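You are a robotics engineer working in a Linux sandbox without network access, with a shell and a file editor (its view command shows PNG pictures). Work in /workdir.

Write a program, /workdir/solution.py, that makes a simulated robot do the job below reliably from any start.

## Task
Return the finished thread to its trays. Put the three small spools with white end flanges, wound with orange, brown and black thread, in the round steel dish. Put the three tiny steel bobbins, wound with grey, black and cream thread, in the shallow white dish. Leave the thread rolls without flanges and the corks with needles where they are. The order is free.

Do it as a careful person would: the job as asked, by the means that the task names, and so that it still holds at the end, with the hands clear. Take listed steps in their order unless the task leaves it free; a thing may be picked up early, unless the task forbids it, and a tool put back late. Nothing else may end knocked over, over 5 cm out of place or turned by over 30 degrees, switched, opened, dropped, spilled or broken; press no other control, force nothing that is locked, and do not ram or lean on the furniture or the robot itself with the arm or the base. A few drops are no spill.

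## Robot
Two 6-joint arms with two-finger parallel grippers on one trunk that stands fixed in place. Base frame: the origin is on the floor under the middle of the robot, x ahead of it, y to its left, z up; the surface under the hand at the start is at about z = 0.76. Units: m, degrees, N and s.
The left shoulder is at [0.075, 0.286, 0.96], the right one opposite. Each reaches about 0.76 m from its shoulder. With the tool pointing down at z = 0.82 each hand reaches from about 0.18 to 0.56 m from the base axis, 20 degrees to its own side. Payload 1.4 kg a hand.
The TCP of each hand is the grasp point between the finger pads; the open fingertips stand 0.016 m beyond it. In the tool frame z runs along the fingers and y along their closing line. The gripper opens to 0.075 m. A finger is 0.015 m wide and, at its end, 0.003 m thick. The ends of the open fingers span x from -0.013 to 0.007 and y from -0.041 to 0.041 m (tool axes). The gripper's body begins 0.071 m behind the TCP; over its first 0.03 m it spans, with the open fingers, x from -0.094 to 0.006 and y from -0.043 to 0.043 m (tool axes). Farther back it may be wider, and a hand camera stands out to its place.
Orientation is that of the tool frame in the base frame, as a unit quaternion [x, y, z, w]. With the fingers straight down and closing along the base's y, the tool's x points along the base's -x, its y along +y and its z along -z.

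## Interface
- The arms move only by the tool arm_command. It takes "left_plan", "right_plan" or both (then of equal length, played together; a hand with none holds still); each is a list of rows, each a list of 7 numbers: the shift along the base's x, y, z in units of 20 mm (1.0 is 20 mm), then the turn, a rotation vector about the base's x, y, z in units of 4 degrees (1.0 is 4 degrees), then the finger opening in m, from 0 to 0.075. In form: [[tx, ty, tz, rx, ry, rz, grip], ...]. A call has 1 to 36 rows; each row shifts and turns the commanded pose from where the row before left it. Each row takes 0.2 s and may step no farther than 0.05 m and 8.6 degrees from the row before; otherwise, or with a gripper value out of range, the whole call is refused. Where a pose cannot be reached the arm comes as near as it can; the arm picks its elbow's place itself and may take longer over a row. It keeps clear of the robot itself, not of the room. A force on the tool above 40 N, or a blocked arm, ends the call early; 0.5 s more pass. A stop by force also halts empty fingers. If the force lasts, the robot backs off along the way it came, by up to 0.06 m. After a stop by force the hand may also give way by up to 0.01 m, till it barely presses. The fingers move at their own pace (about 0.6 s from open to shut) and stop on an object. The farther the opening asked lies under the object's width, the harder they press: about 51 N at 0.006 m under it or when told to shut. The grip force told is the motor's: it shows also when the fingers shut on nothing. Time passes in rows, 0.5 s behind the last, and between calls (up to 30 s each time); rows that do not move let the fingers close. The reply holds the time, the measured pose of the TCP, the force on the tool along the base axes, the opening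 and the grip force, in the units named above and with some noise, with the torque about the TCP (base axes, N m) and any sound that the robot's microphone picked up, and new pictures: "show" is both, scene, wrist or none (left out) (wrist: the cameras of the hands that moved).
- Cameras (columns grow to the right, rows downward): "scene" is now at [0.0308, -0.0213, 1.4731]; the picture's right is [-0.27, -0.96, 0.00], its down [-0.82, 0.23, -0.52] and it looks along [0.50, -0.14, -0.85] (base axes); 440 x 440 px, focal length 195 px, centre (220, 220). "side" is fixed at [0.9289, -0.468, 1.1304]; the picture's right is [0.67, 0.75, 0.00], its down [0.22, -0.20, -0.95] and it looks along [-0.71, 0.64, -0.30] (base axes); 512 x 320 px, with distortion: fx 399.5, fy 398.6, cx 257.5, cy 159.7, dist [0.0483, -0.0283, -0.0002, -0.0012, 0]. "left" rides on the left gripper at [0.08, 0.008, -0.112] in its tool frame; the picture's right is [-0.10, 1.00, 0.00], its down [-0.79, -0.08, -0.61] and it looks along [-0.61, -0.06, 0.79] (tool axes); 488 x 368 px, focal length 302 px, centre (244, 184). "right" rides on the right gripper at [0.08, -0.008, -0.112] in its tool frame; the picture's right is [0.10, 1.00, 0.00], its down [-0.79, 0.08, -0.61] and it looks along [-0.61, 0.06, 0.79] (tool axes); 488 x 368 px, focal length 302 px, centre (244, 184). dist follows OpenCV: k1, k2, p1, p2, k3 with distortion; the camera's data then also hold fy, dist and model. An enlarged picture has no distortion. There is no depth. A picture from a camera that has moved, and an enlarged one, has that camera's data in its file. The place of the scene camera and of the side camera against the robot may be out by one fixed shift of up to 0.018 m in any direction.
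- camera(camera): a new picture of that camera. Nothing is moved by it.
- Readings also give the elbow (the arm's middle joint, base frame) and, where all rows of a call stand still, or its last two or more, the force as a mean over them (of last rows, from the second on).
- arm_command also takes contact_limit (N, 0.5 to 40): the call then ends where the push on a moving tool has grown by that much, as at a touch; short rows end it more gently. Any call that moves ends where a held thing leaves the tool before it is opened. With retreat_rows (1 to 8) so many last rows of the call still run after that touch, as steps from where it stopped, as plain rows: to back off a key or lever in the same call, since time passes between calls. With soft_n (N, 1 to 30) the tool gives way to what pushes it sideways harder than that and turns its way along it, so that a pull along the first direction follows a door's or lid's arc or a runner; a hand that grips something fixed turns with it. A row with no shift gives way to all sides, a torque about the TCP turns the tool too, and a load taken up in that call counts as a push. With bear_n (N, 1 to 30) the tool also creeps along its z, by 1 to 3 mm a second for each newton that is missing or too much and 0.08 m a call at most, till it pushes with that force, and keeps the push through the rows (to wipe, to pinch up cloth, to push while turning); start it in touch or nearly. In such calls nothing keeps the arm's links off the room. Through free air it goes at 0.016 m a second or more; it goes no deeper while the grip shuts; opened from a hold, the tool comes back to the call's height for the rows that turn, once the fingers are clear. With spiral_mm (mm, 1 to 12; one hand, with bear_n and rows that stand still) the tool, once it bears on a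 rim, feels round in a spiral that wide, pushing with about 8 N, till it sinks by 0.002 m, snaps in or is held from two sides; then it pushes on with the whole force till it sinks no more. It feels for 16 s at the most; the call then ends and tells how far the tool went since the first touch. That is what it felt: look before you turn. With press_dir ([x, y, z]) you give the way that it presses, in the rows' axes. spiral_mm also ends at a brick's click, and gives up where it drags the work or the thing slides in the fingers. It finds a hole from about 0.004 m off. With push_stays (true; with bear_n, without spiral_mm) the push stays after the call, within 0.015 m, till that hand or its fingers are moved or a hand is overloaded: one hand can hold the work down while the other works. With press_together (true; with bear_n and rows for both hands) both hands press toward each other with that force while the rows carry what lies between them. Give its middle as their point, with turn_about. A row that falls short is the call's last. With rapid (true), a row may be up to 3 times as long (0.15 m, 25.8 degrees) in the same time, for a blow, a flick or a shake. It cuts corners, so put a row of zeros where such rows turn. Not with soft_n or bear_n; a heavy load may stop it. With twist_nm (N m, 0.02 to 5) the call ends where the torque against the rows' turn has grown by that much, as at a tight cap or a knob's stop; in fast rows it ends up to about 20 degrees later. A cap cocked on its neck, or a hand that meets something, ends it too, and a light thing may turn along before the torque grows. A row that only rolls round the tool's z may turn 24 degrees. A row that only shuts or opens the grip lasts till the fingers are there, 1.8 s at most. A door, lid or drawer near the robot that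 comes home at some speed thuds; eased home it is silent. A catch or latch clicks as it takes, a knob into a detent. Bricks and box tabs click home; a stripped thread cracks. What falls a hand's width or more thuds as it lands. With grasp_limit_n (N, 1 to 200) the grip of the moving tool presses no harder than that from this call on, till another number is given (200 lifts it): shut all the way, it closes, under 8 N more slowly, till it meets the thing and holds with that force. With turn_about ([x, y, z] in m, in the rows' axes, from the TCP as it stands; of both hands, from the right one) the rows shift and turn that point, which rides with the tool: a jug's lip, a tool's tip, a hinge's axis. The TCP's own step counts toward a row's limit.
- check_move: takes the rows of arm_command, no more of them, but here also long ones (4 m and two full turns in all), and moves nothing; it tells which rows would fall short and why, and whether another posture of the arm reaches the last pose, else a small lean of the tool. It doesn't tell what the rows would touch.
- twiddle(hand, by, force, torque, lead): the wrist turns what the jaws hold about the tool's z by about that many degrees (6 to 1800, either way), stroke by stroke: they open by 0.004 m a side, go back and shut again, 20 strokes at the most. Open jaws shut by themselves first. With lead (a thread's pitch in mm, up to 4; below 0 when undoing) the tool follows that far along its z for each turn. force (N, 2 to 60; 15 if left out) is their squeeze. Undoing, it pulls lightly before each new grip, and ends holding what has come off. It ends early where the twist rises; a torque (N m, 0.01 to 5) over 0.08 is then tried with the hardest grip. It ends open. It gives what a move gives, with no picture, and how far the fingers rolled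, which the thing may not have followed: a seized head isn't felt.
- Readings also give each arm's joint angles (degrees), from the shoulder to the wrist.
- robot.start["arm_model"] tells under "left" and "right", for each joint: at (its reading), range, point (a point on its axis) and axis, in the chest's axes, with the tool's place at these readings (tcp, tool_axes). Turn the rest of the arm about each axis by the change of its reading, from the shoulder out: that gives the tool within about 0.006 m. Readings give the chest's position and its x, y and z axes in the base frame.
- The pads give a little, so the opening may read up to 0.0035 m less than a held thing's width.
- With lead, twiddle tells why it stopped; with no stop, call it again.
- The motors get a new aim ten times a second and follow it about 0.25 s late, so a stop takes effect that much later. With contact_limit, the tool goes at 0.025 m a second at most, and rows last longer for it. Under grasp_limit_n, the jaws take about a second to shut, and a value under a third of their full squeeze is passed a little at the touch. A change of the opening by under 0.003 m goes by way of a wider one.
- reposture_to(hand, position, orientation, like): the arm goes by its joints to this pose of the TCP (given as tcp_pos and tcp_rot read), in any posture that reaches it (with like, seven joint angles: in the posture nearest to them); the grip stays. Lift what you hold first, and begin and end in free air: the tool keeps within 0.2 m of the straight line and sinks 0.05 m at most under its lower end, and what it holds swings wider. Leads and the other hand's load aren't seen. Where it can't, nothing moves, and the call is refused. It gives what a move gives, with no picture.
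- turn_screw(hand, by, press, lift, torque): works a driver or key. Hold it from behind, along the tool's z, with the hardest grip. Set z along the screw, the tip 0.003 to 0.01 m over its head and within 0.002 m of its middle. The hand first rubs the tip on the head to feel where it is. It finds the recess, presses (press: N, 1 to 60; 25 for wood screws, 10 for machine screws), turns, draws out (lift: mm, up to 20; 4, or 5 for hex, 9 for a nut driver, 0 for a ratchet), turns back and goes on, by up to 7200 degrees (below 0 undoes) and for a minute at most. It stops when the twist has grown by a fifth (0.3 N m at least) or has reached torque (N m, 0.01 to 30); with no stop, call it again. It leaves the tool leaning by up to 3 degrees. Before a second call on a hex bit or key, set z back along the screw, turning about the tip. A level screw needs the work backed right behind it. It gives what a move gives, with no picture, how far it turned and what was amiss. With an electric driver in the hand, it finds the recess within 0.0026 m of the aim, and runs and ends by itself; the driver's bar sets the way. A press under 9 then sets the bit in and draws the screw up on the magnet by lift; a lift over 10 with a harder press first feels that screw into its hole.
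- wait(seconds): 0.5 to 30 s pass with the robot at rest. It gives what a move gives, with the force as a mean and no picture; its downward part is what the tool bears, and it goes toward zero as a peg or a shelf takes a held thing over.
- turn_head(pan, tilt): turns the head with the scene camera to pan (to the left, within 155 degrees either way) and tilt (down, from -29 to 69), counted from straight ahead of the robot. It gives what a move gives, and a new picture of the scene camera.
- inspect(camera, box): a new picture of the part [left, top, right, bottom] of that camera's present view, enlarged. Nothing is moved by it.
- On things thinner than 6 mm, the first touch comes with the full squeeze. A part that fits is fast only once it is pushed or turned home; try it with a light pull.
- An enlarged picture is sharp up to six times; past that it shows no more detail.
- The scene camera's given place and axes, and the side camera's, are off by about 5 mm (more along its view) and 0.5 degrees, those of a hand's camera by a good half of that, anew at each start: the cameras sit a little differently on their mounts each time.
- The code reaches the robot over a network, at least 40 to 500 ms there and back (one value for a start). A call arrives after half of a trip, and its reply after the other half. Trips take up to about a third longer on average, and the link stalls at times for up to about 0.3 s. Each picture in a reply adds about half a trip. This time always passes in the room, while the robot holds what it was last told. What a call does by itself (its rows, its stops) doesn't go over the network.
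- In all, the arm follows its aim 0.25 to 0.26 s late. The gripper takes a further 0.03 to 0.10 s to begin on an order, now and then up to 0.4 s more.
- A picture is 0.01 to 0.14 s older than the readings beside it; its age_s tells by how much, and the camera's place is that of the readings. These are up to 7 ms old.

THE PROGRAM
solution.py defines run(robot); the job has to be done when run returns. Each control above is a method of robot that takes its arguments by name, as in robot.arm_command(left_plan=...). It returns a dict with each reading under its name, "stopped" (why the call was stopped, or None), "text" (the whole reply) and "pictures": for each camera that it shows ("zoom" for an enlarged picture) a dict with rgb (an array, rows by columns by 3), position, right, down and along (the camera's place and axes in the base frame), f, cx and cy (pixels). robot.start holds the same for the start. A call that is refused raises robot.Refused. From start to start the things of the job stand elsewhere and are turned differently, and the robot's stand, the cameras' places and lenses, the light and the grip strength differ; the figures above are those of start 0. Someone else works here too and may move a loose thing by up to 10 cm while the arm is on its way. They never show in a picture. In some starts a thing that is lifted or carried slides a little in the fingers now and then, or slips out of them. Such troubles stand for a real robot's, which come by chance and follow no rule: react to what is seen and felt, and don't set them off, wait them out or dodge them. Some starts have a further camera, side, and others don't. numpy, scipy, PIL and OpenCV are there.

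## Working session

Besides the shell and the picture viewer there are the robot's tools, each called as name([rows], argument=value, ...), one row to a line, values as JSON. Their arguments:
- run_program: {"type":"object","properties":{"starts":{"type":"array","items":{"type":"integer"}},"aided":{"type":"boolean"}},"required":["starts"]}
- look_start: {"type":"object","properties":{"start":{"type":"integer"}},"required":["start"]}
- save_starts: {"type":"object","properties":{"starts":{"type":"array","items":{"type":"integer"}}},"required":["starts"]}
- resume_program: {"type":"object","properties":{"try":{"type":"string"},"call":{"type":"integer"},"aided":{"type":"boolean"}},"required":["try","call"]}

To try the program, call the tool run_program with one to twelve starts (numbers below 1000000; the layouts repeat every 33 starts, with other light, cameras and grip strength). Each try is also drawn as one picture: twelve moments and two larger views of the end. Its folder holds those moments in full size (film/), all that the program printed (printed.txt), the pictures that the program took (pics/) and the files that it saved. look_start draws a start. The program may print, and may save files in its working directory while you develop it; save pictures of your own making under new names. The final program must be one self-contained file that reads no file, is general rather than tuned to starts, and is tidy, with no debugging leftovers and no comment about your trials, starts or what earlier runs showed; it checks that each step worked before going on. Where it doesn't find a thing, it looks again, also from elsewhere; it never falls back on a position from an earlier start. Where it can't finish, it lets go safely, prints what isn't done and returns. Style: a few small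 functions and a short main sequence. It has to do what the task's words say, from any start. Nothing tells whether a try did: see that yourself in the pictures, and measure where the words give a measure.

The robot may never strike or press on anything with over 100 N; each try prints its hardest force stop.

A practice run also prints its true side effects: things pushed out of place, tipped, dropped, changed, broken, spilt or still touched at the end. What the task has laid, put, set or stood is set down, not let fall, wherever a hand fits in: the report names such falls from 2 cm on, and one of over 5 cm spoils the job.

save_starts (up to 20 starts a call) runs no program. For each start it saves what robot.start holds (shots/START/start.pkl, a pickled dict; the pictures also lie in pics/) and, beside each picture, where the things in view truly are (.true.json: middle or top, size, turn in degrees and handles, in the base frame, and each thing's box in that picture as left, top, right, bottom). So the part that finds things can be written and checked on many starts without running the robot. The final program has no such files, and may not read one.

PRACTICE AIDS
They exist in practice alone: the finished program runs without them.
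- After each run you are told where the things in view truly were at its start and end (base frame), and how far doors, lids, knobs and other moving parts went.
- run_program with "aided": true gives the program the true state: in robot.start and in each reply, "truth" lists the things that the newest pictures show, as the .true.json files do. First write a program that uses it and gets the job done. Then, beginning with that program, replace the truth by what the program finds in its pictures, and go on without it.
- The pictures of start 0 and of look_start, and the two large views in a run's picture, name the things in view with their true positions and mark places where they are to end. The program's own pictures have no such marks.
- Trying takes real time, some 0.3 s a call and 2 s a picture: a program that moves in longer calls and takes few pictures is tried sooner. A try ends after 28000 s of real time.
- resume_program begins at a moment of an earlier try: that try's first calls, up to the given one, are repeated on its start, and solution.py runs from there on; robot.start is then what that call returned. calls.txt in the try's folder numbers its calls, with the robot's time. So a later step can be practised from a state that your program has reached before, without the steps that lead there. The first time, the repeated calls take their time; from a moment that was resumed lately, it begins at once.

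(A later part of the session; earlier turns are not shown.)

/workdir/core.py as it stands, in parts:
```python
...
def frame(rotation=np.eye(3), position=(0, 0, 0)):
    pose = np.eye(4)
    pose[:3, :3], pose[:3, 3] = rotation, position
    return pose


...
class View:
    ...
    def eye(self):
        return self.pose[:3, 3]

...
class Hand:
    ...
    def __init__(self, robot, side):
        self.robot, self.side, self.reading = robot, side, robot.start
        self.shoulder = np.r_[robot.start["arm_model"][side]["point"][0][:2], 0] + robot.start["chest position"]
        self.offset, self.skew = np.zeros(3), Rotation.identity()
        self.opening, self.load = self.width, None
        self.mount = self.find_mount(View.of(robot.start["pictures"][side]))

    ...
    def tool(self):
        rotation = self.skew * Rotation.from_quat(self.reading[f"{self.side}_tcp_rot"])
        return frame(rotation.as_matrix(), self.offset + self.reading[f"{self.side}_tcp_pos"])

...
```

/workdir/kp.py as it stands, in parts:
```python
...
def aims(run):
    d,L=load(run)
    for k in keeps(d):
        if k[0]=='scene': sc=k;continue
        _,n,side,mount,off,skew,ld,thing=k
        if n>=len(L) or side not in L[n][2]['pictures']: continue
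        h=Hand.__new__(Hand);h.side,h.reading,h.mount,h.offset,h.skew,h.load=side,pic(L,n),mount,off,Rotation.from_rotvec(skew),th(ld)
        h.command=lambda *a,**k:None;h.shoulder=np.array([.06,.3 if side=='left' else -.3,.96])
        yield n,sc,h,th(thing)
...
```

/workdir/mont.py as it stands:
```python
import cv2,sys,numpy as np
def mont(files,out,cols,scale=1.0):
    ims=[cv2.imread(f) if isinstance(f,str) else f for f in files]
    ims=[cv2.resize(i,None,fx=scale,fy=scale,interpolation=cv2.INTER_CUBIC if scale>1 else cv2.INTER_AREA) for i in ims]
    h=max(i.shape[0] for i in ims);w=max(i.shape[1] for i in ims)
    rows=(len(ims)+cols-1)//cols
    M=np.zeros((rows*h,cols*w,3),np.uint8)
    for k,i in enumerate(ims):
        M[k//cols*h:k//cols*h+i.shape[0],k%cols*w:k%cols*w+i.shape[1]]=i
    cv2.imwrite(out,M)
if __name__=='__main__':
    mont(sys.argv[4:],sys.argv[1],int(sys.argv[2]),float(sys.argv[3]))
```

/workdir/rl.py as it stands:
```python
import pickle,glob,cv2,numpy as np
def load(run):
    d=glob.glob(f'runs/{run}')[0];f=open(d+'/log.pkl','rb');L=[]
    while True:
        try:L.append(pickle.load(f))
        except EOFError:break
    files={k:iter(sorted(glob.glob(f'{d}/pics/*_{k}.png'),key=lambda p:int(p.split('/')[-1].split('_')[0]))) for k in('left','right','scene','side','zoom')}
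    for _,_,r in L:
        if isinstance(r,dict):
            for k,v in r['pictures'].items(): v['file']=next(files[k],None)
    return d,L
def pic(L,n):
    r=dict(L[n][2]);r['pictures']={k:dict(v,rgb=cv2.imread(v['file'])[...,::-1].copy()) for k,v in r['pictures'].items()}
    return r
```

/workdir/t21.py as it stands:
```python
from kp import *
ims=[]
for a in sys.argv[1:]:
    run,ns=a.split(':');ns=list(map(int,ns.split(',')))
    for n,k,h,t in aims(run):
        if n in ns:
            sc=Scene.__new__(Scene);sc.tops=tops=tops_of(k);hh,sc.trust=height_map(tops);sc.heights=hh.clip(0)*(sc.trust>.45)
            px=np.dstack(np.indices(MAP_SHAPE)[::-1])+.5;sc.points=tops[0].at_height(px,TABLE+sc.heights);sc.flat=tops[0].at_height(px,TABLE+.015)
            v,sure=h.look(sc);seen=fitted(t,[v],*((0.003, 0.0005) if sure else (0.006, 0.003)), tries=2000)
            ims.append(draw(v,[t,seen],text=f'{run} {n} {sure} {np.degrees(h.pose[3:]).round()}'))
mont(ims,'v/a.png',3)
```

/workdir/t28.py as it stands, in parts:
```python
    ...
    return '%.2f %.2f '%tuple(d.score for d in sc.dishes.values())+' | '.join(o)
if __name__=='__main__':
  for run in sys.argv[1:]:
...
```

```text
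truly, at the end (base frame, m): thread spool middle [0.393, 0.115, 0.791], turned -63.0 degrees; bobbin dish middle [0.405, 0.08, 0.781], turned -90.0 degrees; thread spool middle [0.401, 0.048, 0.791], turned -13.0 degrees; thread spool middle [0.442, 0.086, 0.791], turned -142.0 degrees; bobbin middle [0.477, -0.156, 0.77], turned -86.0 degrees; button dish middle [0.54, 0.06, 0.772], turned -90.0 degrees; bobbin middle [0.441, -0.154, 0.77], turned -75.0 degrees; bobbin middle [0.378, -0.148, 0.766], turned 92.0 degrees; bag lining middle [0.334, 0.366, 0.775], its own corners [[0.227, 0.485, 0.774], [0.232, 0.253, 0.774], [0.425, 0.252, 0.776], [0.42, 0.485, 0.776]], 100% lying open; felt-covered pressing board middle [0.33, 0.37, 0.767], turned -90.0 degrees; zip tape middle [0.304, -0.361, 0.763], turned to -0.0 degrees (shut 0.0, open 100.0); zip tape middle [0.301, -0.339, 0.762], turned to 0.0 degrees (shut 0.0, open 100.0); zip tape middle [0.319, -0.394, 0.761], turned to 0.0 degrees (shut 0.0, open 100.0); zip tape middle [0.346, -0.328, 0.761], turned to -0.0 degrees (shut 0.0, open 100.0); zip tape middle [0.362, -0.343, 0.762], turned to -0.0 degrees (shut 0.0, open 100.0); fine metal zip middle [0.367, -0.361, 0.764], turned -90.0 degrees
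truly, parts that move: zip tape turns from 0 (shut) to 100 (open) degrees: 0.6 at the start, -0.2 to 0.6 on the way, -0.2 at the end; zip tape turns from 0 (shut) to 100 (open) degrees: -0 at the start, -0 to -0 on the way, -0 at the end; zip tape turns from 0 (shut) to 100 (open) degrees: 0 at the start, 0 to 0 on the way, 0 at the end; zip tape turns from 0 (shut) to 100 (open) degrees: 0 at the start, 0 to 0 on the way, 0 at the end; zip tape turns from 0 (shut) to 100 (open) degrees: -0 at the start, -0 to -0 on the way, -0 at the end; zip tape turns from 0 (shut) to 100 (open) degrees: -0 at the start, -0 to -0 on the way, -0 at the end; zip tape turns from 0 (shut) to 100 (open) degrees: -0 at the start, -0 to -0 on the way, -0 at the end; zip tape turns from 0 (shut) to 100 (open) degrees: -0.5 at the start, -0.5 to -0.5 on the way, -0.5 at the end

start 9: the program ran to its end; ended at 596 s after 314 calls; force stops 0; side effects: none; picture: runs/011_start9/film.png
truly, at the start (base frame, m): thread spool middle [0.332, -0.003, 0.777], turned -96.0 degrees; bobbin dish middle [0.405, 0.13, 0.781], turned -90.0 degrees; thread spool middle [0.476, 0.002, 0.777], turned -94.0 degrees; thread spool middle [0.411, -0.003, 0.777], turned -96.0 degrees; bobbin middle [0.477, -0.106, 0.77], turned -86.0 degrees; button dish middle [0.54, 0.11, 0.772], turned -90.0 degrees; bobbin middle [0.441, -0.104, 0.77], turned -75.0 degrees; bobbin middle [0.406, -0.079, 0.766], turned -9.0 degrees; sewing needle middle [0.296, -0.111, 0.787], turned 56.0 degrees; sewing needle middle [0.291, -0.102, 0.785], turned 57.0 degrees; sewing needle middle [0.294, -0.116, 0.781], turned 56.0 degrees; sewing needle middle [0.295, -0.108, 0.78], turned 56.0 degrees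; sewing needle middle [0.289, -0.121, 0.779], turned 57.0 degrees; sewing needle middle [0.294, -0.098, 0.777], turned 57.0 degrees; sewing needle middle [0.289, -0.112, 0.774], turned 57.0 degrees; sewing needle middle [0.293, -0.103, 0.772], turned 57.0 degrees
truly, at the end (base frame, m): thread spool middle [0.447, 0.126, 0.791], turned 180.0 degrees; bobbin dish middle [0.405, 0.13, 0.781], turned -90.0 degrees; thread spool middle [0.396, 0.166, 0.791], turned 70.0 degrees; thread spool middle [0.396, 0.107, 0.791], turned 92.0 degrees; bobbin middle [0.545, 0.127, 0.778], turned -45.0 degrees; button dish middle [0.54, 0.11, 0.772], turned -90.0 degrees; bobbin middle [0.548, 0.096, 0.779], turned -35.0 degrees; bobbin middle [0.516, 0.106, 0.774], turned 54.0 degrees; bag lining middle [0.334, 0.416, 0.775], its own corners [[0.227, 0.535, 0.774], [0.232, 0.303, 0.774], [0.425, 0.302, 0.776], [0.42, 0.535, 0.776]], 100% lying open; zip tape middle [0.319, -0.344, 0.761], turned to 0.0 degrees (shut 0.0, open 100.0); felt-covered pressing board middle [0.33, 0.42, 0.767], turned -90.0 degrees; zip tape middle [0.379, -0.352, 0.762], turned to -0.0 degrees (shut 0.0, open 100.0); zip tape middle [0.304, -0.311, 0.763], turned to -0.0 degrees (shut 0.0, open 100.0); zip pull middle [0.273, -0.341, 0.765], turned to -0.0 degrees (shut 0.0, open 165.0); fine metal zip middle [0.367, -0.311, 0.764], turned -90.0 degrees; zip tape middle [0.362, -0.293, 0.762], turned to -0.0 degrees (shut 0.0, open 100.0)
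truly, parts that move: zip tape turns from 0 (shut) to 100 (open) degrees: 0 at the start, 0 to 0 on the way, 0 at the end; zip tape turns from 0 (shut) to 100 (open) degrees: -0 at the start, -0 to -0 on the way, -0 at the end; zip tape turns from 0 (shut) to 100 (open) degrees: -0 at the start, -0 to -0 on the way, -0 at the end; zip tape turns from 0 (shut) to 100 (open) degrees: 0 at the start, 0 to 0 on the way, 0 at the end; zip tape turns from 0 (shut) to 100 (open) degrees: -0 at the start, -0 to -0 on the way, -0 at the end; zip pull turns from 0 (shut) to 165 (open) degrees: -0 at the start, -0 to -0 on the way, -0 at the end; zip slider slides from 0 (shut) to 312 (open) mm: -0 at the start, -0 to -0 on the way, -0 at the end; zip tape turns from 0 (shut) to 100 (open) degrees: 0 at the start, 0 to 0 on the way, 0 at the end
Looking again: the steel dish is not where it was
Looking again: the white dish is not where it was
Done: all spools and bobbins are in their dishes

start 10: the program ran to its end; ended at 554 s after 283 calls; force stops 0; side effects: none; picture: runs/011_start10/film.png
truly, at the start (base frame, m): thread spool middle [0.332, -0.003, 0.777], turned -96.0 degrees; bobbin dish middle [0.405, 0.13, 0.781], turned -90.0 degrees; thread spool middle [0.476, 0.002, 0.777], turned -94.0 degrees; thread spool middle [0.411, -0.003, 0.777], turned -96.0 degrees; bobbin middle [0.477, -0.106, 0.77], turned -86.0 degrees; button dish middle [0.54, 0.11, 0.772], turned -90.0 degrees; bobbin middle [0.441, -0.104, 0.77], turned -75.0 degrees; bobbin middle [0.377, -0.094, 0.766], turned 178.0 degrees; sewing needle middle [0.296, -0.111, 0.787], turned 56.0 degrees; sewing needle middle [0.291, -0.102, 0.785], turned 57.0 degrees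; sewing needle middle [0.294, -0.116, 0.781], turned 56.0 degrees; sewing needle middle [0.295, -0.108, 0.78], turned 56.0 degrees; sewing needle middle [0.289, -0.121, 0.779], turned 57.0 degrees; sewing needle middle [0.294, -0.098, 0.777], turned 57.0 degrees; sewing needle middle [0.289, -0.112, 0.774], turned 57.0 degrees; sewing needle middle [0.293, -0.103, 0.772], turned 57.0 degrees
truly, at the end (base frame, m): thread spool middle [0.367, 0.121, 0.791], turned 177.0 degrees; bobbin dish middle [0.405, 0.13, 0.781], turned -90.0 degrees; thread spool middle [0.408, 0.169, 0.791], turned -100.0 degrees; thread spool middle [0.415, 0.106, 0.791], turned 86.0 degrees; bobbin middle [0.533, 0.097, 0.779], turned 113.0 degrees; button dish middle [0.54, 0.11, 0.772], turned -90.0 degrees; bobbin middle [0.542, 0.129, 0.779], turned -131.0 degrees; bobbin middle [0.561, 0.112, 0.774], turned -162.0 degrees; zip tape middle [0.319, -0.344, 0.761], turned to 0.0 degrees (shut 0.0, open 100.0); bag lining middle [0.334, 0.416, 0.775], its own corners [[0.227, 0.535, 0.774], [0.232, 0.303, 0.774], [0.425, 0.302, 0.776], [0.42, 0.535, 0.776]], 100% lying open; zip tape middle [0.379, -0.352, 0.762], turned to -0.0 degrees (shut 0.0, open 100.0); zip pull middle [0.273, -0.341, 0.765], turned to -0.0 degrees (shut 0.0, open 165.0); felt-covered pressing board middle [0.33, 0.42, 0.767], turned -90.0 degrees; zip tape middle [0.304, -0.311, 0.763], turned to -0.0 degrees (shut 0.0, open 100.0); fine metal zip middle [0.367, -0.311, 0.764], turned -90.0 degrees; zip slider middle [0.262, -0.341, 0.762], slid to -0.0 (shut 0.0, open 0.312)
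truly, parts that move: zip tape turns from 0 (shut) to 100 (open) degrees: 0 at the start, 0 to 0 on the way, 0 at the end; zip tape turns from 0 (shut) to 100 (open) degrees: -0 at the start, -0 to -0 on the way, -0 at the end; zip tape turns from 0 (shut) to 100 (open) degrees: -0 at the start, -0 to -0 on the way, -0 at the end; zip tape turns from 0 (shut) to 100 (open) degrees: 0 at the start, 0 to 0 on the way, 0 at the end; zip tape turns from 0 (shut) to 100 (open) degrees: -0 at the start, -0 to -0 on the way, -0 at the end; zip pull turns from 0 (shut) to 165 (open) degrees: -0 at the start, -0 to -0 on the way, -0 at the end; zip slider slides from 0 (shut) to 312 (open) mm: -0 at the start, -0 to -0 on the way, -0 at the end; zip tape turns from 0 (shut) to 100 (open) degrees: 0 at the start, -0.5 to 0 on the way, -0.5 at the end
Done: all spools and bobbins are in their dishes

start 11: the program ran to its end; ended at 969 s after 518 calls; force stops 0; side effects: none; picture: runs/011_start11/film.png
truly, at the start (base frame, m): thread spool middle [0.382, -0.003, 0.777], turned -96.0 degrees; bobbin dish middle [0.455, 0.13, 0.781], turned -90.0 degrees; thread spool middle [0.526, 0.002, 0.777], turned -94.0 degrees; thread spool middle [0.461, -0.003, 0.777], turned -96.0 degrees; bobbin middle [0.527, -0.106, 0.77], turned -86.0 degrees; button dish middle [0.59, 0.11, 0.772], turned -90.0 degrees; bobbin middle [0.491, -0.104, 0.77], turned -75.0 degrees; bobbin middle [0.451, -0.064, 0.766], turned -164.0 degrees; sewing needle middle [0.346, -0.111, 0.787], turned 56.0 degrees; sewing needle middle [0.341, -0.102, 0.785], turned 57.0 degrees; sewing needle middle [0.344, -0.116, 0.781], turned 56.0 degrees; sewing needle middle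 [0.339, -0.121, 0.779], turned 57.0 degrees; sewing needle middle [0.345, -0.108, 0.78], turned 56.0 degrees; printed needle cork middle [0.295, -0.111, 0.775], turned 64.0 degrees; sewing needle middle [0.339, -0.112, 0.774], turned 57.0 degrees; sewing needle middle [0.344, -0.098, 0.777], turned 57.0 degrees
truly, at the end (base frame, m): thread spool middle [0.49, 0.115, 0.791], turned -25.0 degrees; bobbin dish middle [0.455, 0.13, 0.781], turned -90.0 degrees; thread spool middle [0.419, 0.132, 0.791], turned 168.0 degrees; thread spool middle [0.466, 0.169, 0.791], turned 54.0 degrees; bobbin middle [0.58, 0.104, 0.779], turned -65.0 degrees; button dish middle [0.59, 0.11, 0.772], turned -90.0 degrees; bobbin middle [0.638, 0.074, 0.767], turned -168.0 degrees; bobbin middle [0.587, 0.126, 0.774], turned -171.0 degrees; bag lining middle [0.384, 0.416, 0.775], its own corners [[0.277, 0.535, 0.774], [0.282, 0.303, 0.774], [0.475, 0.302, 0.776], [0.47, 0.535, 0.776]], 100% lying open; felt-covered pressing board middle [0.38, 0.42, 0.767], turned -90.0 degrees; zip pull middle [0.323, -0.341, 0.765], turned to -0.0 degrees (shut 0.0, open 165.0); zip slider middle [0.312, -0.341, 0.762], slid to -0.0 (shut 0.0, open 0.312); zip tape middle [0.309, -0.342, 0.762], turned to 0.0 degrees (shut 0.0, open 100.0); zip tape middle [0.354, -0.311, 0.763], turned to -0.1 degrees (shut 0.0, open 100.0); zip tape middle [0.369, -0.344, 0.761], turned to 0.0 degrees (shut 0.0, open 100.0); zip tape middle [0.286, -0.309, 0.764], turned to 0.0 degrees (shut 0.0, open 100.0)
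truly, parts that move: zip pull turns from 0 (shut) to 165 (open) degrees: -0 at the start, -0 to -0 on the way, -0 at the end; zip slider slides from 0 (shut) to 312 (open) mm: -0 at the start, -0 to -0 on the way, -0 at the end; zip tape turns from 0 (shut) to 100 (open) degrees: 0 at the start, 0 to 0 on the way, 0 at the end; zip tape turns from 0 (shut) to 100 (open) degrees: 0 at the start, 0 to 0 on the way, 0 at the end; zip tape turns from 0 (shut) to 100 (open) degrees: -0 at the start, -0.1 to -0 on the way, -0.1 at the end; zip tape turns from 0 (shut) to 100 (open) degrees: 0 at the start, 0 to 0 on the way, 0 at the end; zip tape turns from 0 (shut) to 100 (open) degrees: 0 at the start, 0 to 0 on the way, 0 at the end; zip tape turns from 0 (shut) to 100 (open) degrees: -0 at the start, -0 to -0 on the way, -0 at the end
Looking again: the white dish is not where it was
Looking again: the white dish is not where it was
Looking again: the white dish is not where it was
Looking again: the white dish is not where it was
Looking again: the white dish is not where it was
Looking again: the white dish is not where it was
Looking again: the white dish is not where it was
Looking again: the white dish is not where it was
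Looking again: the white dish is not where it was
Looking again: the fingers are empty
Looking again: the white dish is not where it was
Not done: 2 of 3 bobbins seen in the white dish

start 12: the program ran to its end; ended at 584 s after 299 calls; force stops 0; side effects: bobbin black is still touched; thread black is still touched; picture: runs/011_start12/film.png
truly, at the start (base frame, m): thread spool middle [0.382, -0.053, 0.777], turned -96.0 degrees; bobbin dish middle [0.455, 0.08, 0.781], turned -90.0 degrees; thread spool middle [0.526, -0.048, 0.777], turned -94.0 degrees; thread spool middle [0.461, -0.053, 0.777], turned -96.0 degrees; bobbin middle [0.527, -0.156, 0.77], turned -86.0 degrees; button dish middle [0.59, 0.06, 0.772], turned -90.0 degrees; bobbin middle [0.491, -0.154, 0.77], turned -75.0 degrees; bobbin middle [0.404, -0.155, 0.766], turned 98.0 degrees; sewing needle middle [0.346, -0.161, 0.787], turned 56.0 degrees; sewing needle middle [0.341, -0.152, 0.785], turned 57.0 degrees; printed needle cork middle [0.295, -0.161, 0.775], turned 64.0 degrees; sewing needle middle [0.344, -0.166, 0.781], turned 56.0 degrees; sewing needle middle [0.339, -0.171, 0.779], turned 57.0 degrees; sewing needle middle [0.345, -0.158, 0.78], turned 56.0 degrees; sewing needle middle [0.344, -0.148, 0.777], turned 57.0 degrees; sewing needle middle [0.339, -0.162, 0.774], turned 57.0 degrees
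truly, at the end (base frame, m): thread spool middle [0.418, 0.071, 0.791], turned 172.0 degrees; bobbin dish middle [0.455, 0.08, 0.781], turned -90.0 degrees; thread spool middle [0.471, 0.115, 0.791], turned -106.0 degrees; thread spool middle [0.464, 0.053, 0.791], turned -100.0 degrees; bobbin middle [0.578, 0.042, 0.774], turned -76.0 degrees; button dish middle [0.588, 0.057, 0.772], turned -92.0 degrees; bobbin middle [0.318, -0.385, 0.9], turned -173.0 degrees; bobbin middle [0.604, 0.041, 0.774], turned 40.0 degrees; thread end middle [0.326, -0.394, 0.839]; bag lining middle [0.384, 0.366, 0.775], its own corners [[0.277, 0.485, 0.774], [0.282, 0.253, 0.774], [0.475, 0.252, 0.776], [0.47, 0.485, 0.776]], 100% lying open; felt-covered pressing board middle [0.38, 0.37, 0.767], turned -90.0 degrees; zip pull middle [0.323, -0.391, 0.765], turned to -0.0 degrees (shut 0.0, open 165.0); zip tape middle [0.354, -0.361, 0.763], turned to -0.0 degrees (shut 0.0, open 100.0); zip slider middle [0.312, -0.391, 0.762], slid to -0.0 (shut 0.0, open 0.312); zip tape middle [0.309, -0.392, 0.762], turned to 0.0 degrees (shut 0.0, open 100.0); zip tape middle [0.351, -0.339, 0.762], turned to 0.0 degrees (shut 0.0, open 100.0)
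truly, parts that move: zip pull turns from 0 (shut) to 165 (open) degrees: -0 at the start, -0 to -0 on the way, -0 at the end; zip tape turns from 0 (shut) to 100 (open) degrees: -0 at the start, -0 to -0 on the way, -0 at the end; zip slider slides from 0 (shut) to 312 (open) mm: -0 at the start, -0 to -0 on the way, -0 at the end; zip tape turns from 0 (shut) to 100 (open) degrees: 0 at the start, 0 to 0 on the way, 0 at the end; zip tape turns from 0 (shut) to 100 (open) degrees: 0 at the start, 0 to 0 on the way, 0 at the end; zip tape turns from 0 (shut) to 100 (open) degrees: 0 at the start, 0 to 0 on the way, 0 at the end; zip tape turns from 0 (shut) to 100 (open) degrees: 0 at the start, 0 to 0 on the way, 0 at the end; zip tape turns from 0 (shut) to 100 (open) degrees: -0 at the start, -0 to -0 on the way, -0 at the end
Not done: 2 of 3 bobbins seen in the white dish

start 13: the program ran to its end; ended at 1510 s after 622 calls; force stops 0; side effects: button dish was pushed out of place; picture: runs/011_start13/film.png
truly, at the start (base frame, m): thread spool middle [0.332, -0.003, 0.777], turned -96.0 degrees; bobbin dish middle [0.405, 0.13, 0.781], turned -90.0 degrees; thread spool middle [0.476, 0.002, 0.777], turned -94.0 degrees; thread spool middle [0.411, -0.003, 0.777], turned -96.0 degrees; bobbin middle [0.477, -0.106, 0.77], turned -86.0 degrees; button dish middle [0.54, 0.11, 0.772], turned -90.0 degrees; bobbin middle [0.441, -0.104, 0.77], turned -75.0 degrees; bobbin middle [0.393, -0.1, 0.766], turned -79.0 degrees; sewing needle middle [0.296, -0.111, 0.787], turned 56.0 degrees; sewing needle middle [0.294, -0.116, 0.781], turned 56.0 degrees; sewing needle middle [0.291, -0.102, 0.785], turned 57.0 degrees; sewing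 needle middle [0.289, -0.121, 0.779], turned 57.0 degrees; sewing needle middle [0.295, -0.108, 0.78], turned 56.0 degrees; sewing needle middle [0.289, -0.112, 0.774], turned 57.0 degrees; sewing needle middle [0.294, -0.098, 0.777], turned 57.0 degrees; sewing needle middle [0.293, -0.103, 0.772], turned 57.0 degrees
truly, at the end (base frame, m): thread spool middle [0.38, 0.112, 0.791], turned 28.0 degrees; bobbin dish middle [0.404, 0.13, 0.781], turned -90.0 degrees; thread spool middle [0.4, 0.161, 0.791], turned -104.0 degrees; thread spool middle [0.429, 0.113, 0.791], turned -72.0 degrees; bobbin middle [0.278, 0.053, 0.77], turned 174.0 degrees; button dish middle [0.569, 0.09, 0.772], turned -146.0 degrees; bobbin middle [0.55, 0.106, 0.775], turned -115.0 degrees; bobbin middle [0.608, 0.208, 0.771], turned -78.0 degrees; bag lining middle [0.334, 0.416, 0.775], its own corners [[0.227, 0.535, 0.774], [0.232, 0.303, 0.774], [0.425, 0.302, 0.776], [0.42, 0.535, 0.776]], 100% lying open; zip tape middle [0.319, -0.344, 0.761], turned to 0.0 degrees (shut 0.0, open 100.0); zip pull middle [0.273, -0.341, 0.765], turned to -0.0 degrees (shut 0.0, open 165.0); zip tape middle [0.304, -0.311, 0.763], turned to -0.1 degrees (shut 0.0, open 100.0); felt-covered pressing board middle [0.33, 0.42, 0.767], turned -90.0 degrees; zip slider middle [0.262, -0.341, 0.762], slid to -0.0 (shut 0.0, open 0.312); zip tape middle [0.259, -0.342, 0.762], turned to 0.0 degrees (shut 0.0, open 100.0); zip tape middle [0.379, -0.352, 0.762], turned to -0.0 degrees (shut 0.0, open 100.0)
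truly, parts that move: zip tape turns from 0 (shut) to 100 (open) degrees: 0 at the start, 0 to 0 on the way, 0 at the end; zip tape turns from 0 (shut) to 100 (open) degrees: -0 at the start, -0 to -0 on the way, -0 at the end; zip pull turns from 0 (shut) to 165 (open) degrees: -0 at the start, -0 to -0 on the way, -0 at the end; zip tape turns from 0 (shut) to 100 (open) degrees: -0 at the start, -0.1 to -0 on the way, -0.1 at the end; zip slider slides from 0 (shut) to 312 (open) mm: -0 at the start, -0 to -0 on the way, -0 at the end; zip tape turns from 0 (shut) to 100 (open) degrees: 0 at the start, 0 to 0 on the way, 0 at the end; zip tape turns from 0 (shut) to 100 (open) degrees: 0.8 at the start, 0.7 to 0.8 on the way, 0.7 at the end; zip tape turns from 0 (shut) to 100 (open) degrees: 0 at the start, 0 to 0 on the way, 0 at the end
Looking again: the white dish is not where it was
Looking again: the white dish is not where it was
Looking again: the white dish is not where it was
Looking again: the white dish is not where it was
Looking again: the white dish is not where it was
Looking again: the white dish is not where it was
Looking again: the white dish is not where it was
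Looking again: the white dish is not where it was
Looking again: the white dish is not where it was
Looking again: the white dish is not where it was
Looking again: the white dish is not where it was
Looking again: the white dish is not where it was
Looking again: the white dish is not where it was
Looking again: the white dish is not where it was
Looking again: the white dish is not where it was
Looking again: the right arm does not get there
Looking again: the white dish is not where it was
Not done: 1 of 3 bobbins seen in the white dish
```

```bash
cd /workdir; ls runs/011_start7; tail -5 runs/011_start7/printed.txt; tail -4 runs/011_start7/dev.txt | cut -c1-400; tail -3 runs/011_start7/calls.txt | cut -c1-300; dmesg 2>/dev/null | tail -3; df -h . | tail -1; free -m; echo; grep SCENE runs/011_start3/dev.txt | tail -1; grep SCENE runs/011_start27/dev.txt | tail -1; grep -v "shift\|SCENE" runs/011_start27/dev.txt | sed -n '42,90p' | cut -c1-200
```

```text
calls.txt
dev.txt
film
film.png
keep.pkl
log.pkl
pics
printed.txt
solution.py
[122 247s]   shift z63 [ 0.2 -0.3 -1.7] F [-2.9, -1.7, 0.0]
[123 250s]   shift z38 [1.  1.8 1.9] F [1.9, 2.9, 0.5]
[124 252s]   grip 42.0 -> 41.9 [405.6  48.8  40.2  70.8  -0.9 -15.8]
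[125 255s]   shift z70 [-1.1 -2.3 -3.8] F [-1.8, -2.5, -1.3]
142 267.4 s inspect
143 267.6 s inspect
144 267.7 s inspect
/dev/vda        252G  3.7G   78G   5% /
               total        used        free      shared  buff/cache   available
Mem:            3984         347        3313          13         550        3636
Swap:              0           0           0

[220 443s] SCENE (40, 58) st[353.8 184.2  21.1]U 0.54 | wh[490.8 162.9  12. ]U 0.74 | sp[380.2 164.7  31. ]150/0 28.66 | sp[349.  208.8  31. ]8/0 16.41 | sp[326.4 161.4  31. ]126/0 8.95 | bo[477.5 180.4  18.9]28/0 12.34 | bo[508.2 176.9  18.9]96/0 11.92 | bo[502.4 190.4  14. ]U 8.47
[610 1123s] SCENE (40, 58) st[453.2 130.7  21. ]U 0.60 | wh[587.1 112.2  12. ]U 0.75 | sp[436.1 165.7  31. ]5/0 20.73 | sp[431.6 105.4  31. ]140/0 15.84 | sp[494.9 134.2  31. ]93/0 13.07 | bo[576.2 129.6  18.9]168/0 15.65 | bo[577.3  99.6  14. ]U 14.84 | bo[585.7 127.5  18.9]167/0 6.92
[119 252s]   grip 42.2 -> 42.6 [486.1 130.9  41.7 -89.   -0.8 -20.7]
[138 267s] GRASP left [444.9 -57.5  18.6 -48.2   0.  -20.7] open 38 cost 4.5
[141 293s]   look [153, 163, 203] off [-10.4   0.2  -2. ] skew [-0.6  0.7  4.8] at [448.9 -62.6  91.7 -48.   -0.3 -19.9]
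[141 293s]   fit bobbin [-0.1 -1.  -0.1] 0.76 0.65
[143 297s]   look [98, 107, 140] off [-9.7  1.  -2. ] skew [-0.8  0.7  4.7] at [445.3 -56.6  54.8 -48.4  -0.  -20.4]
[143 297s]   fit bobbin [ 0.2 -0.6  0.1] 0.74 0.60
[146 304s]   look [52, 66, 76] off [-8.9  1.8 -2.3] skew [-0.9  0.3  4.8] at [445.5 -56.9  29.8 -48.1   0.2 -21.2]
[146 304s]   fit bobbin [ 0.5 -1.  -0.1] 0.77 0.59
[148 310s]   grip 0.0 -> 20.0 [444.6 -56.4  18.5 -48.1   0.1 -21. ]
[148 310s] RELEASE white dish [569.5  96.3  31.3  22.  -14.1 -21.2] cost 0.6
[152 323s]   look [37, 64, 73] off [-5.1 -1.3  1.5] skew [-2.  -0.   4.6] at [573.8  91.5  77.6  21.7 -15.1 -21.2]
[152 323s]   fit white dish [ 1.4  1.9 -0.3] 0.73 0.56
[154 327s]   look [28, 33, 31] off [-6.5 -3.1  1.8] skew [-2.  -0.   4.6] at [570.4  96.2  66.6  22.1 -14.3 -21.5]
[154 327s]   fit white dish [-0.1  0.4 -0.6] 0.60 0.41
[157 335s]   grip 29.0 -> 28.7 [569.4  95.8  31.6  22.1 -14.4 -21.6]
[177 350s] GRASP left [487.6 -98.5  18.3 -74.6   0.6 -34.1] open 35 cost 4.9
[180 376s]   look [105, 138, 175] off [-9.9  3.2 -2.7] skew [-0.   2.1  4.3] at [482.4 -92.8  87.4 -75.2  -1.  -31.9]
[180 376s]   fit bobbin [ 0.8 -1.9 -0.1] 1.04 0.64
[182 380s]   look [99, 104, 109] off [-9.1  4.  -2.6] skew [-0.   2.4  4.3] at [489.7 -98.8  59.5 -74.4   0.4 -34.2]
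[182 380s]   fit bobbin [ 0.7 -2.   0. ] 0.85 0.71
[185 388s]   look [38, 47, 84] off [-7.3 11.3  0.6] skew [0.7 2.3 5.1] at [487.  -91.1  37.7 -73.7   0.5 -32.7]
[185 388s]   fit bobbin [ 4.4 -1.1  0. ] 0.95 0.56
[190 402s]   grip 0.0 -> 10.9 [488.1 -98.5  21.6 -73.6   1.  -33.7]
[190 402s] RELEASE white dish [570.5 125.7  33.8 -94.2  14.9 -15.2] cost 0.4
[194 414s]   look [40, 21, 27] off [-11.8  12.4   0.5] skew [0.7 2.3 5.1] at [571.6 125.9  81.7 -94.3  15.  -15. ]
[194 414s]   fit white dish [-5.   9.6  0.2] 0.53 0.56
[196 418s]   look [30, 30, 22] off [-6.7  2.8  0.3] skew [0.7 2.3 5.1] at [569.9 126.   63.9 -94.2  14.8 -15.1]
[196 418s]   fit white dish [ 2.4 -3.8 -3.1] 0.54 0.41
[199 427s]   grip 19.9 -> 19.8 [572.8 126.1  33.6 -94.1  15.6 -15.2]
[219 443s] GRASP right [ 524.9 -105.8   18.8  -85.6    0.4   11.1] open 30 cost 0.7
[222 468s]   look [175, 195, 198] off [-0.  -5.2  1. ] skew [ 2.   3.4 -2.8] at [526.1 -99.5 102.3 -86.1   1.2  12.3]
[222 468s]   fit bobbin [-0.  -0.3  0. ] 0.66 0.60
[224 472s]   look [115, 106, 127] off [ 0.1 -5.9  1. ] skew [ 2.   3.3 -2.9] at [ 524.3 -106.6   61.2  -85.6    0.5   11.6]
[224 472s]   fit bobbin [ 1.3 -0.2 -0. ] 0.67 0.32
[227 478s]   look [75, 79, 84] off [ 0.2 -5.1  1.4] skew [ 2.   3.3 -2.8] at [ 525.5 -106.4   39.3  -85.5    0.4   11.6]
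[227 478s]   fit bobbin [ 1.1 -0.1 -0.1] 0.78 0.47
[229 484s]   grip 0.0 -> 11.2 [ 526.  -105.9   20.8  -85.3    0.5   11.7]
[229 484s] RELEASE white dish [604.4 104.6  31.2 123.7 -49.2 -15.6] cost 3.3
[234 503s]   look None off [-0.9 -5.   1.4] skew [ 2.   3.3 -2.8] at [604.8 102.5  68.9 123.8 -48.6 -15.4]
[234 503s]   fit white dish [-4.9  1.3 -2.9] 0.11 0.08
[234 503s] TROUBLE the white dish is not where it was
[255 522s] RELEASE white dish [599.6 112.4  31.4 -42.1  46.6 -24.6] cost 4.0
[258 545s]   look [24, 11, 13] off [-0.9 -5.   1.4] skew [ 2.   3.3 -2.8] at [598.3 115.3  79.8 -42.5  47.2 -24.3]
[258 545s]   fit white dish [ 9.9 -4.7  4.3] 0.16 -0.00
[258 545s] TROUBLE the white dish is not where it was
[278 562s] RELEASE white dish [598.  105.8  31.9 -72.8  45.3  -4.3] cost 4.0
[281 584s]   look [22, 15, 8] off [-0.9 -5.   1.4] skew [ 2.   3.3 -2.8] at [596.6 105.   71.8 -72.8  45.   -5.1]
[281 584s]   fit white dish [8.1 2.6 6.6] 0.21 0.05
[281 584s] TROUBLE the white dish is not where it was
```

```bash
cd /workdir && sed -i 's/(0.006, 0.003)/(0.006, 0.004)/' t21.py && for s in 9 11 13; do echo == $s; grep -B3 "TROUBLE" runs/011_start$s/dev.txt | grep "look\|fit" | cut -c1-170 | head -8; done; python t21.py 011_start27:234,258,281,185,194,196
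```

```text
== 9
[119 244s]   look [44, 43, 39] off [-5.   1.2 -5. ] skew [ 7.9 -5.2 -1.8] at [389.2 151.9  84.3 -33.    2.4 -19.6]
[119 244s]   fit steel dish [-0.5  3.9 -0.1] 0.20 0.04
[184 367s]   look [32, 21, 35] off [ 5.2 21.  -5.3] skew [ 6.8  1.3 -1.1] at [525.5 117.2  82.2 -42.7   6.1 -15.2]
[184 367s]   fit white dish [ 2.1 -3.1 -0.6] 0.12 0.00
== 11
[195 429s]   look [27, 12, 27] off [-1.1 -6.2 -0.2] skew [0.6 3.2 0.4] at [562.6 105.   75.8 -66.7  38.2   2. ]
[195 429s]   fit white dish [5.4 2.1 2.3] 0.17 0.12
[218 470s]   look [20, 17, 16] off [-1.1 -6.2 -0.2] skew [0.6 3.2 0.4] at [565.7 101.3  77.5 -62.9  38.5  -1.8]
[218 470s]   fit white dish [ 9.4 -3.8 -1.6] 0.16 0.05
[241 510s]   look [24, 18, 25] off [-1.1 -6.2 -0.2] skew [0.6 3.2 0.4] at [564.9 102.7  78.7 -62.8  40.1  -0.7]
[241 510s]   fit white dish [10.4 -4.4 -2.5] 0.16 0.02
[264 552s]   look [22, 10, 6] off [-1.1 -6.2 -0.2] skew [0.6 3.2 0.4] at [563.3 103.7  71.1 -68.8  36.8   3.4]
[264 552s]   fit white dish [6.1 0.8 1.2] 0.15 0.08
== 13
[199 534s]   look [19, 10, 18] off [12.5  2.8  3.7] skew [-0.9  1.8 -0.8] at [531.4  95.1  77.5  96.3 -30.2 -25.6]
[199 534s]   fit white dish [ 1.  -1.4  2.2] 0.09 0.05
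[222 588s]   look [19, 11, 19] off [12.5  2.8  3.7] skew [-0.9  1.8 -0.8] at [532.9  98.6  80.9  98.  -28.2 -27. ]
[222 588s]   fit white dish [-8.8 12.  -1.1] 0.09 0.04
[245 640s]   look [30, 12, 22] off [12.5  2.8  3.7] skew [-0.9  1.8 -0.8] at [530.2 100.   78.7 -10.   27.4 -28.6]
[245 640s]   fit white dish [11.9  6.4  2.6] 0.20 0.20
[268 691s]   look [12, 16, 18] off [12.5  2.8  3.7] skew [-0.9  1.8 -0.8] at [532.4  99.2  82.2 106.5 -32.  -20. ]
[268 691s]   fit white dish [-5.4  9.   0.2] 0.12 0.04
```

View /workdir/v/a.png

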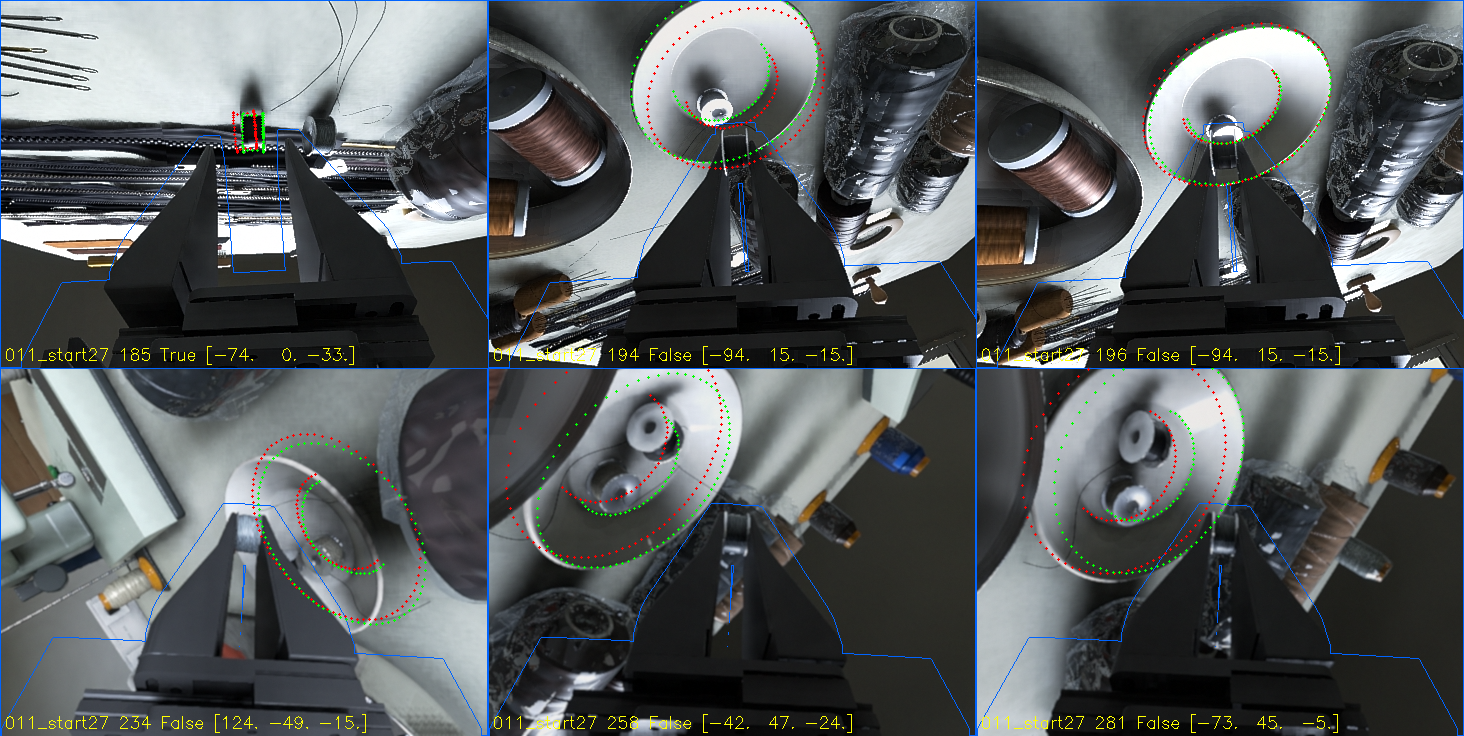

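```bash
cd /workdir && cat > t32.py <<'E'
from kp import *
import re
def looks(run,least=55):
    d,L=load(run);o={'left':[],'right':[]}
    for l in open(d+'/dev.txt'):
        m=re.match(r'\[(\d+) .*look \[(\d+), (\d+), (\d+)\] off \[(.*?)\] skew \[(.*?)\]',l)
        if m and int(m[3])>=least:
            r=L[int(m[1])][2];side=[k for k in r['pictures']][0]
            q=[v for k,v in r.items() if k.startswith(side) and 'joint' in k][0]
            o[side].append((np.array(r[side+'_tcp_pos']),Rotation.from_quat(r[side+'_tcp_rot']).as_matrix(),np.array(q),np.r_[np.radians(np.array(m[6].split(),float)),np.array(m[5].split(),float)/1e3],int(m[1])))
    return L[0][2],o
def jac(model,q,p):
    T=np.eye(4);J=[]
    for at,pt,ax,qi in zip(model['at'],model['point'],model['axis'],q):
        a=T[:3,:3]@ax;c=T[:3,:3]@pt+T[:3,3]+[0,0,.96];J.append(np.r_[a,np.cross(a,p-c)])
        R=Rotation.from_rotvec(np.radians(qi-at)*np.array(ax)).as_matrix();T=T@frame(R,pt-R@pt)
    return np.array(J).T
Z=np.zeros((3,3));I=np.eye(3)
def design(m,model,p,R,q):
    B=dict(bt=np.r_[Z,I]*.005,br=np.r_[I,Z]*.05,tt=np.r_[Z,R]*.005,tr=np.r_[R,Z]*.05,j=np.delete(jac(model,q,p),2,1)*.03)
    return np.hstack([B[k] for k in m.split()])
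if __name__=='__main__':
  W=np.repeat([1/.007,1/.001],3);np.set_printoptions(precision=1)
  for s in (27,2,3,4,5,6,9,10,11,12,13):
    st,o=looks(f'011_start{s}')
    for side,D in o.items():
        if len(D)<12:continue
        out=[]
        for m in('bt br','bt tr','bt tt tr','bt j','bt tt tr j'):
            A=np.array([design(m,st['arm_model'][side],*d[:3]) for d in D]);y=np.array([d[3] for d in D])
            Aw=(A*W[:,None]).reshape(-1,A.shape[2]);x=np.linalg.solve(Aw.T@Aw+np.eye(A.shape[2]),Aw.T@(y*W).ravel());e=y-A@x
            out.append('%.1f/%.1f'%(np.degrees(np.sqrt((e[:,:3]**2).sum(1).mean())),1e3*np.sqrt((e[:,3:]**2).sum(1).mean())))
            if m=='bt j':xj=np.degrees(x[3:]*.03),x[:3]*5
        print(s,side[0],len(D),*out,*xj)
E
python t32.py; python -c "
import pickle;s=pickle.load(open('shots/0/start.pkl','rb'));print(s['arm_model']['left']);print(list(s))"
```

```text
27 l 16 1.1/3.7 0.9/3.7 0.9/2.1 1.0/2.1 0.9/1.9 [-0.   0.8 -0.8 -0.6  0.3  4.9] [-10.5   4.8   1.1]
3 l 12 0.8/4.0 1.0/4.0 1.0/1.9 0.5/2.0 0.5/1.7 [-0.9  0.1  0.2  1.1 -0.8 -4.3] [ 2.8  0.6 -1.5]
4 r 15 0.7/2.1 0.8/2.1 0.8/1.7 0.5/1.6 0.5/1.1 [ 0.3  0.8 -0.7  1.6  0.4  1.9] [7.8 1.9 0.7]
5 l 15 1.0/2.3 1.4/2.3 1.4/2.1 0.8/2.2 0.8/1.8 [ 0.2  0.9 -0.3 -1.1  3.  -0.2] [-5.   4.6  4.9]
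6 l 18 0.7/2.5 1.7/2.5 1.7/1.8 0.7/2.1 0.7/1.9 [ 0.7  0.3  0.2 -1.   1.9 -2.6] [6.8 4.  0.9]
9 l 20 2.6/7.0 3.1/7.0 3.1/5.8 2.5/3.9 2.4/3.6 [ 0.5 -0.2  2.5  2.4  1.3 -0.9] [22.2 -1.4  4.9]
10 l 16 1.0/4.6 2.0/4.6 2.0/2.6 1.0/2.9 0.9/1.9 [ 0.1  0.1  0.2  3.3  0.4 -0.1] [17.8  3.1 -1. ]
12 r 13 0.9/3.9 1.5/3.9 1.5/1.7 0.5/1.9 0.5/1.2 [ 1.3  0.2  1.1  0.7  1.2 -2.2] [16.5  4.6  3.8]
{'at': [42.72, 14.05, 0.0, 85.54, 80.02, 90.35, 42.5], 'range': [[-148.0, 173.0], [-88.0, 118.0], [0.0, 0.0], [2.0, 175.0], [-88.0, 88.0], [2.0, 178.0], [-118.0, 118.0]], 'point': [[0.06, 0.3, -0.0409], [0.0747, 0.2864, 0.0], [0.0747, 0.2864, 0.0], [0.1218, 0.2429, 0.2561], [0.3066, 0.0722, 0.2744], [0.336, 0.0451, 0.2007], [0.3073, 0.0719, 0.1651]], 'axis': [[0.0, 0.0, -1.0], [0.6785, 0.7346, 0.0], [0.0, 0.0, 0.0], [0.6785, 0.7346, 0.0], [0.6785, 0.7346, 0.0], [0.7346, -0.6784, 0.0066], [-0.009, 0.0, 1.0]], 'slides': [False, False, False, False, False, False, False], 'tcp': [0.2645, 0.0721, 0.0337], 'tool_axes': [[-1.0, 0.0039, -0.009], [0.0039, 1.0, 0.0], [0.009, 0.0, -1.0]]}
['stopped', 'text', 'time_s', 'left_tcp_pos', 'left_tcp_rot', 'left_force', 'left_ft_torque', 'left_gripper_width', 'left_finger_force', 'left_joint angles', 'left_elbow', 'right_tcp_pos', 'right_tcp_rot', 'right_force', 'right_ft_torque', 'right_gripper_width', 'right_finger_force', 'right_joint angles', 'right_elbow', 'chest position', 'chest axes', 'head pan, tilt', 'pictures', 'arm_model']
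```

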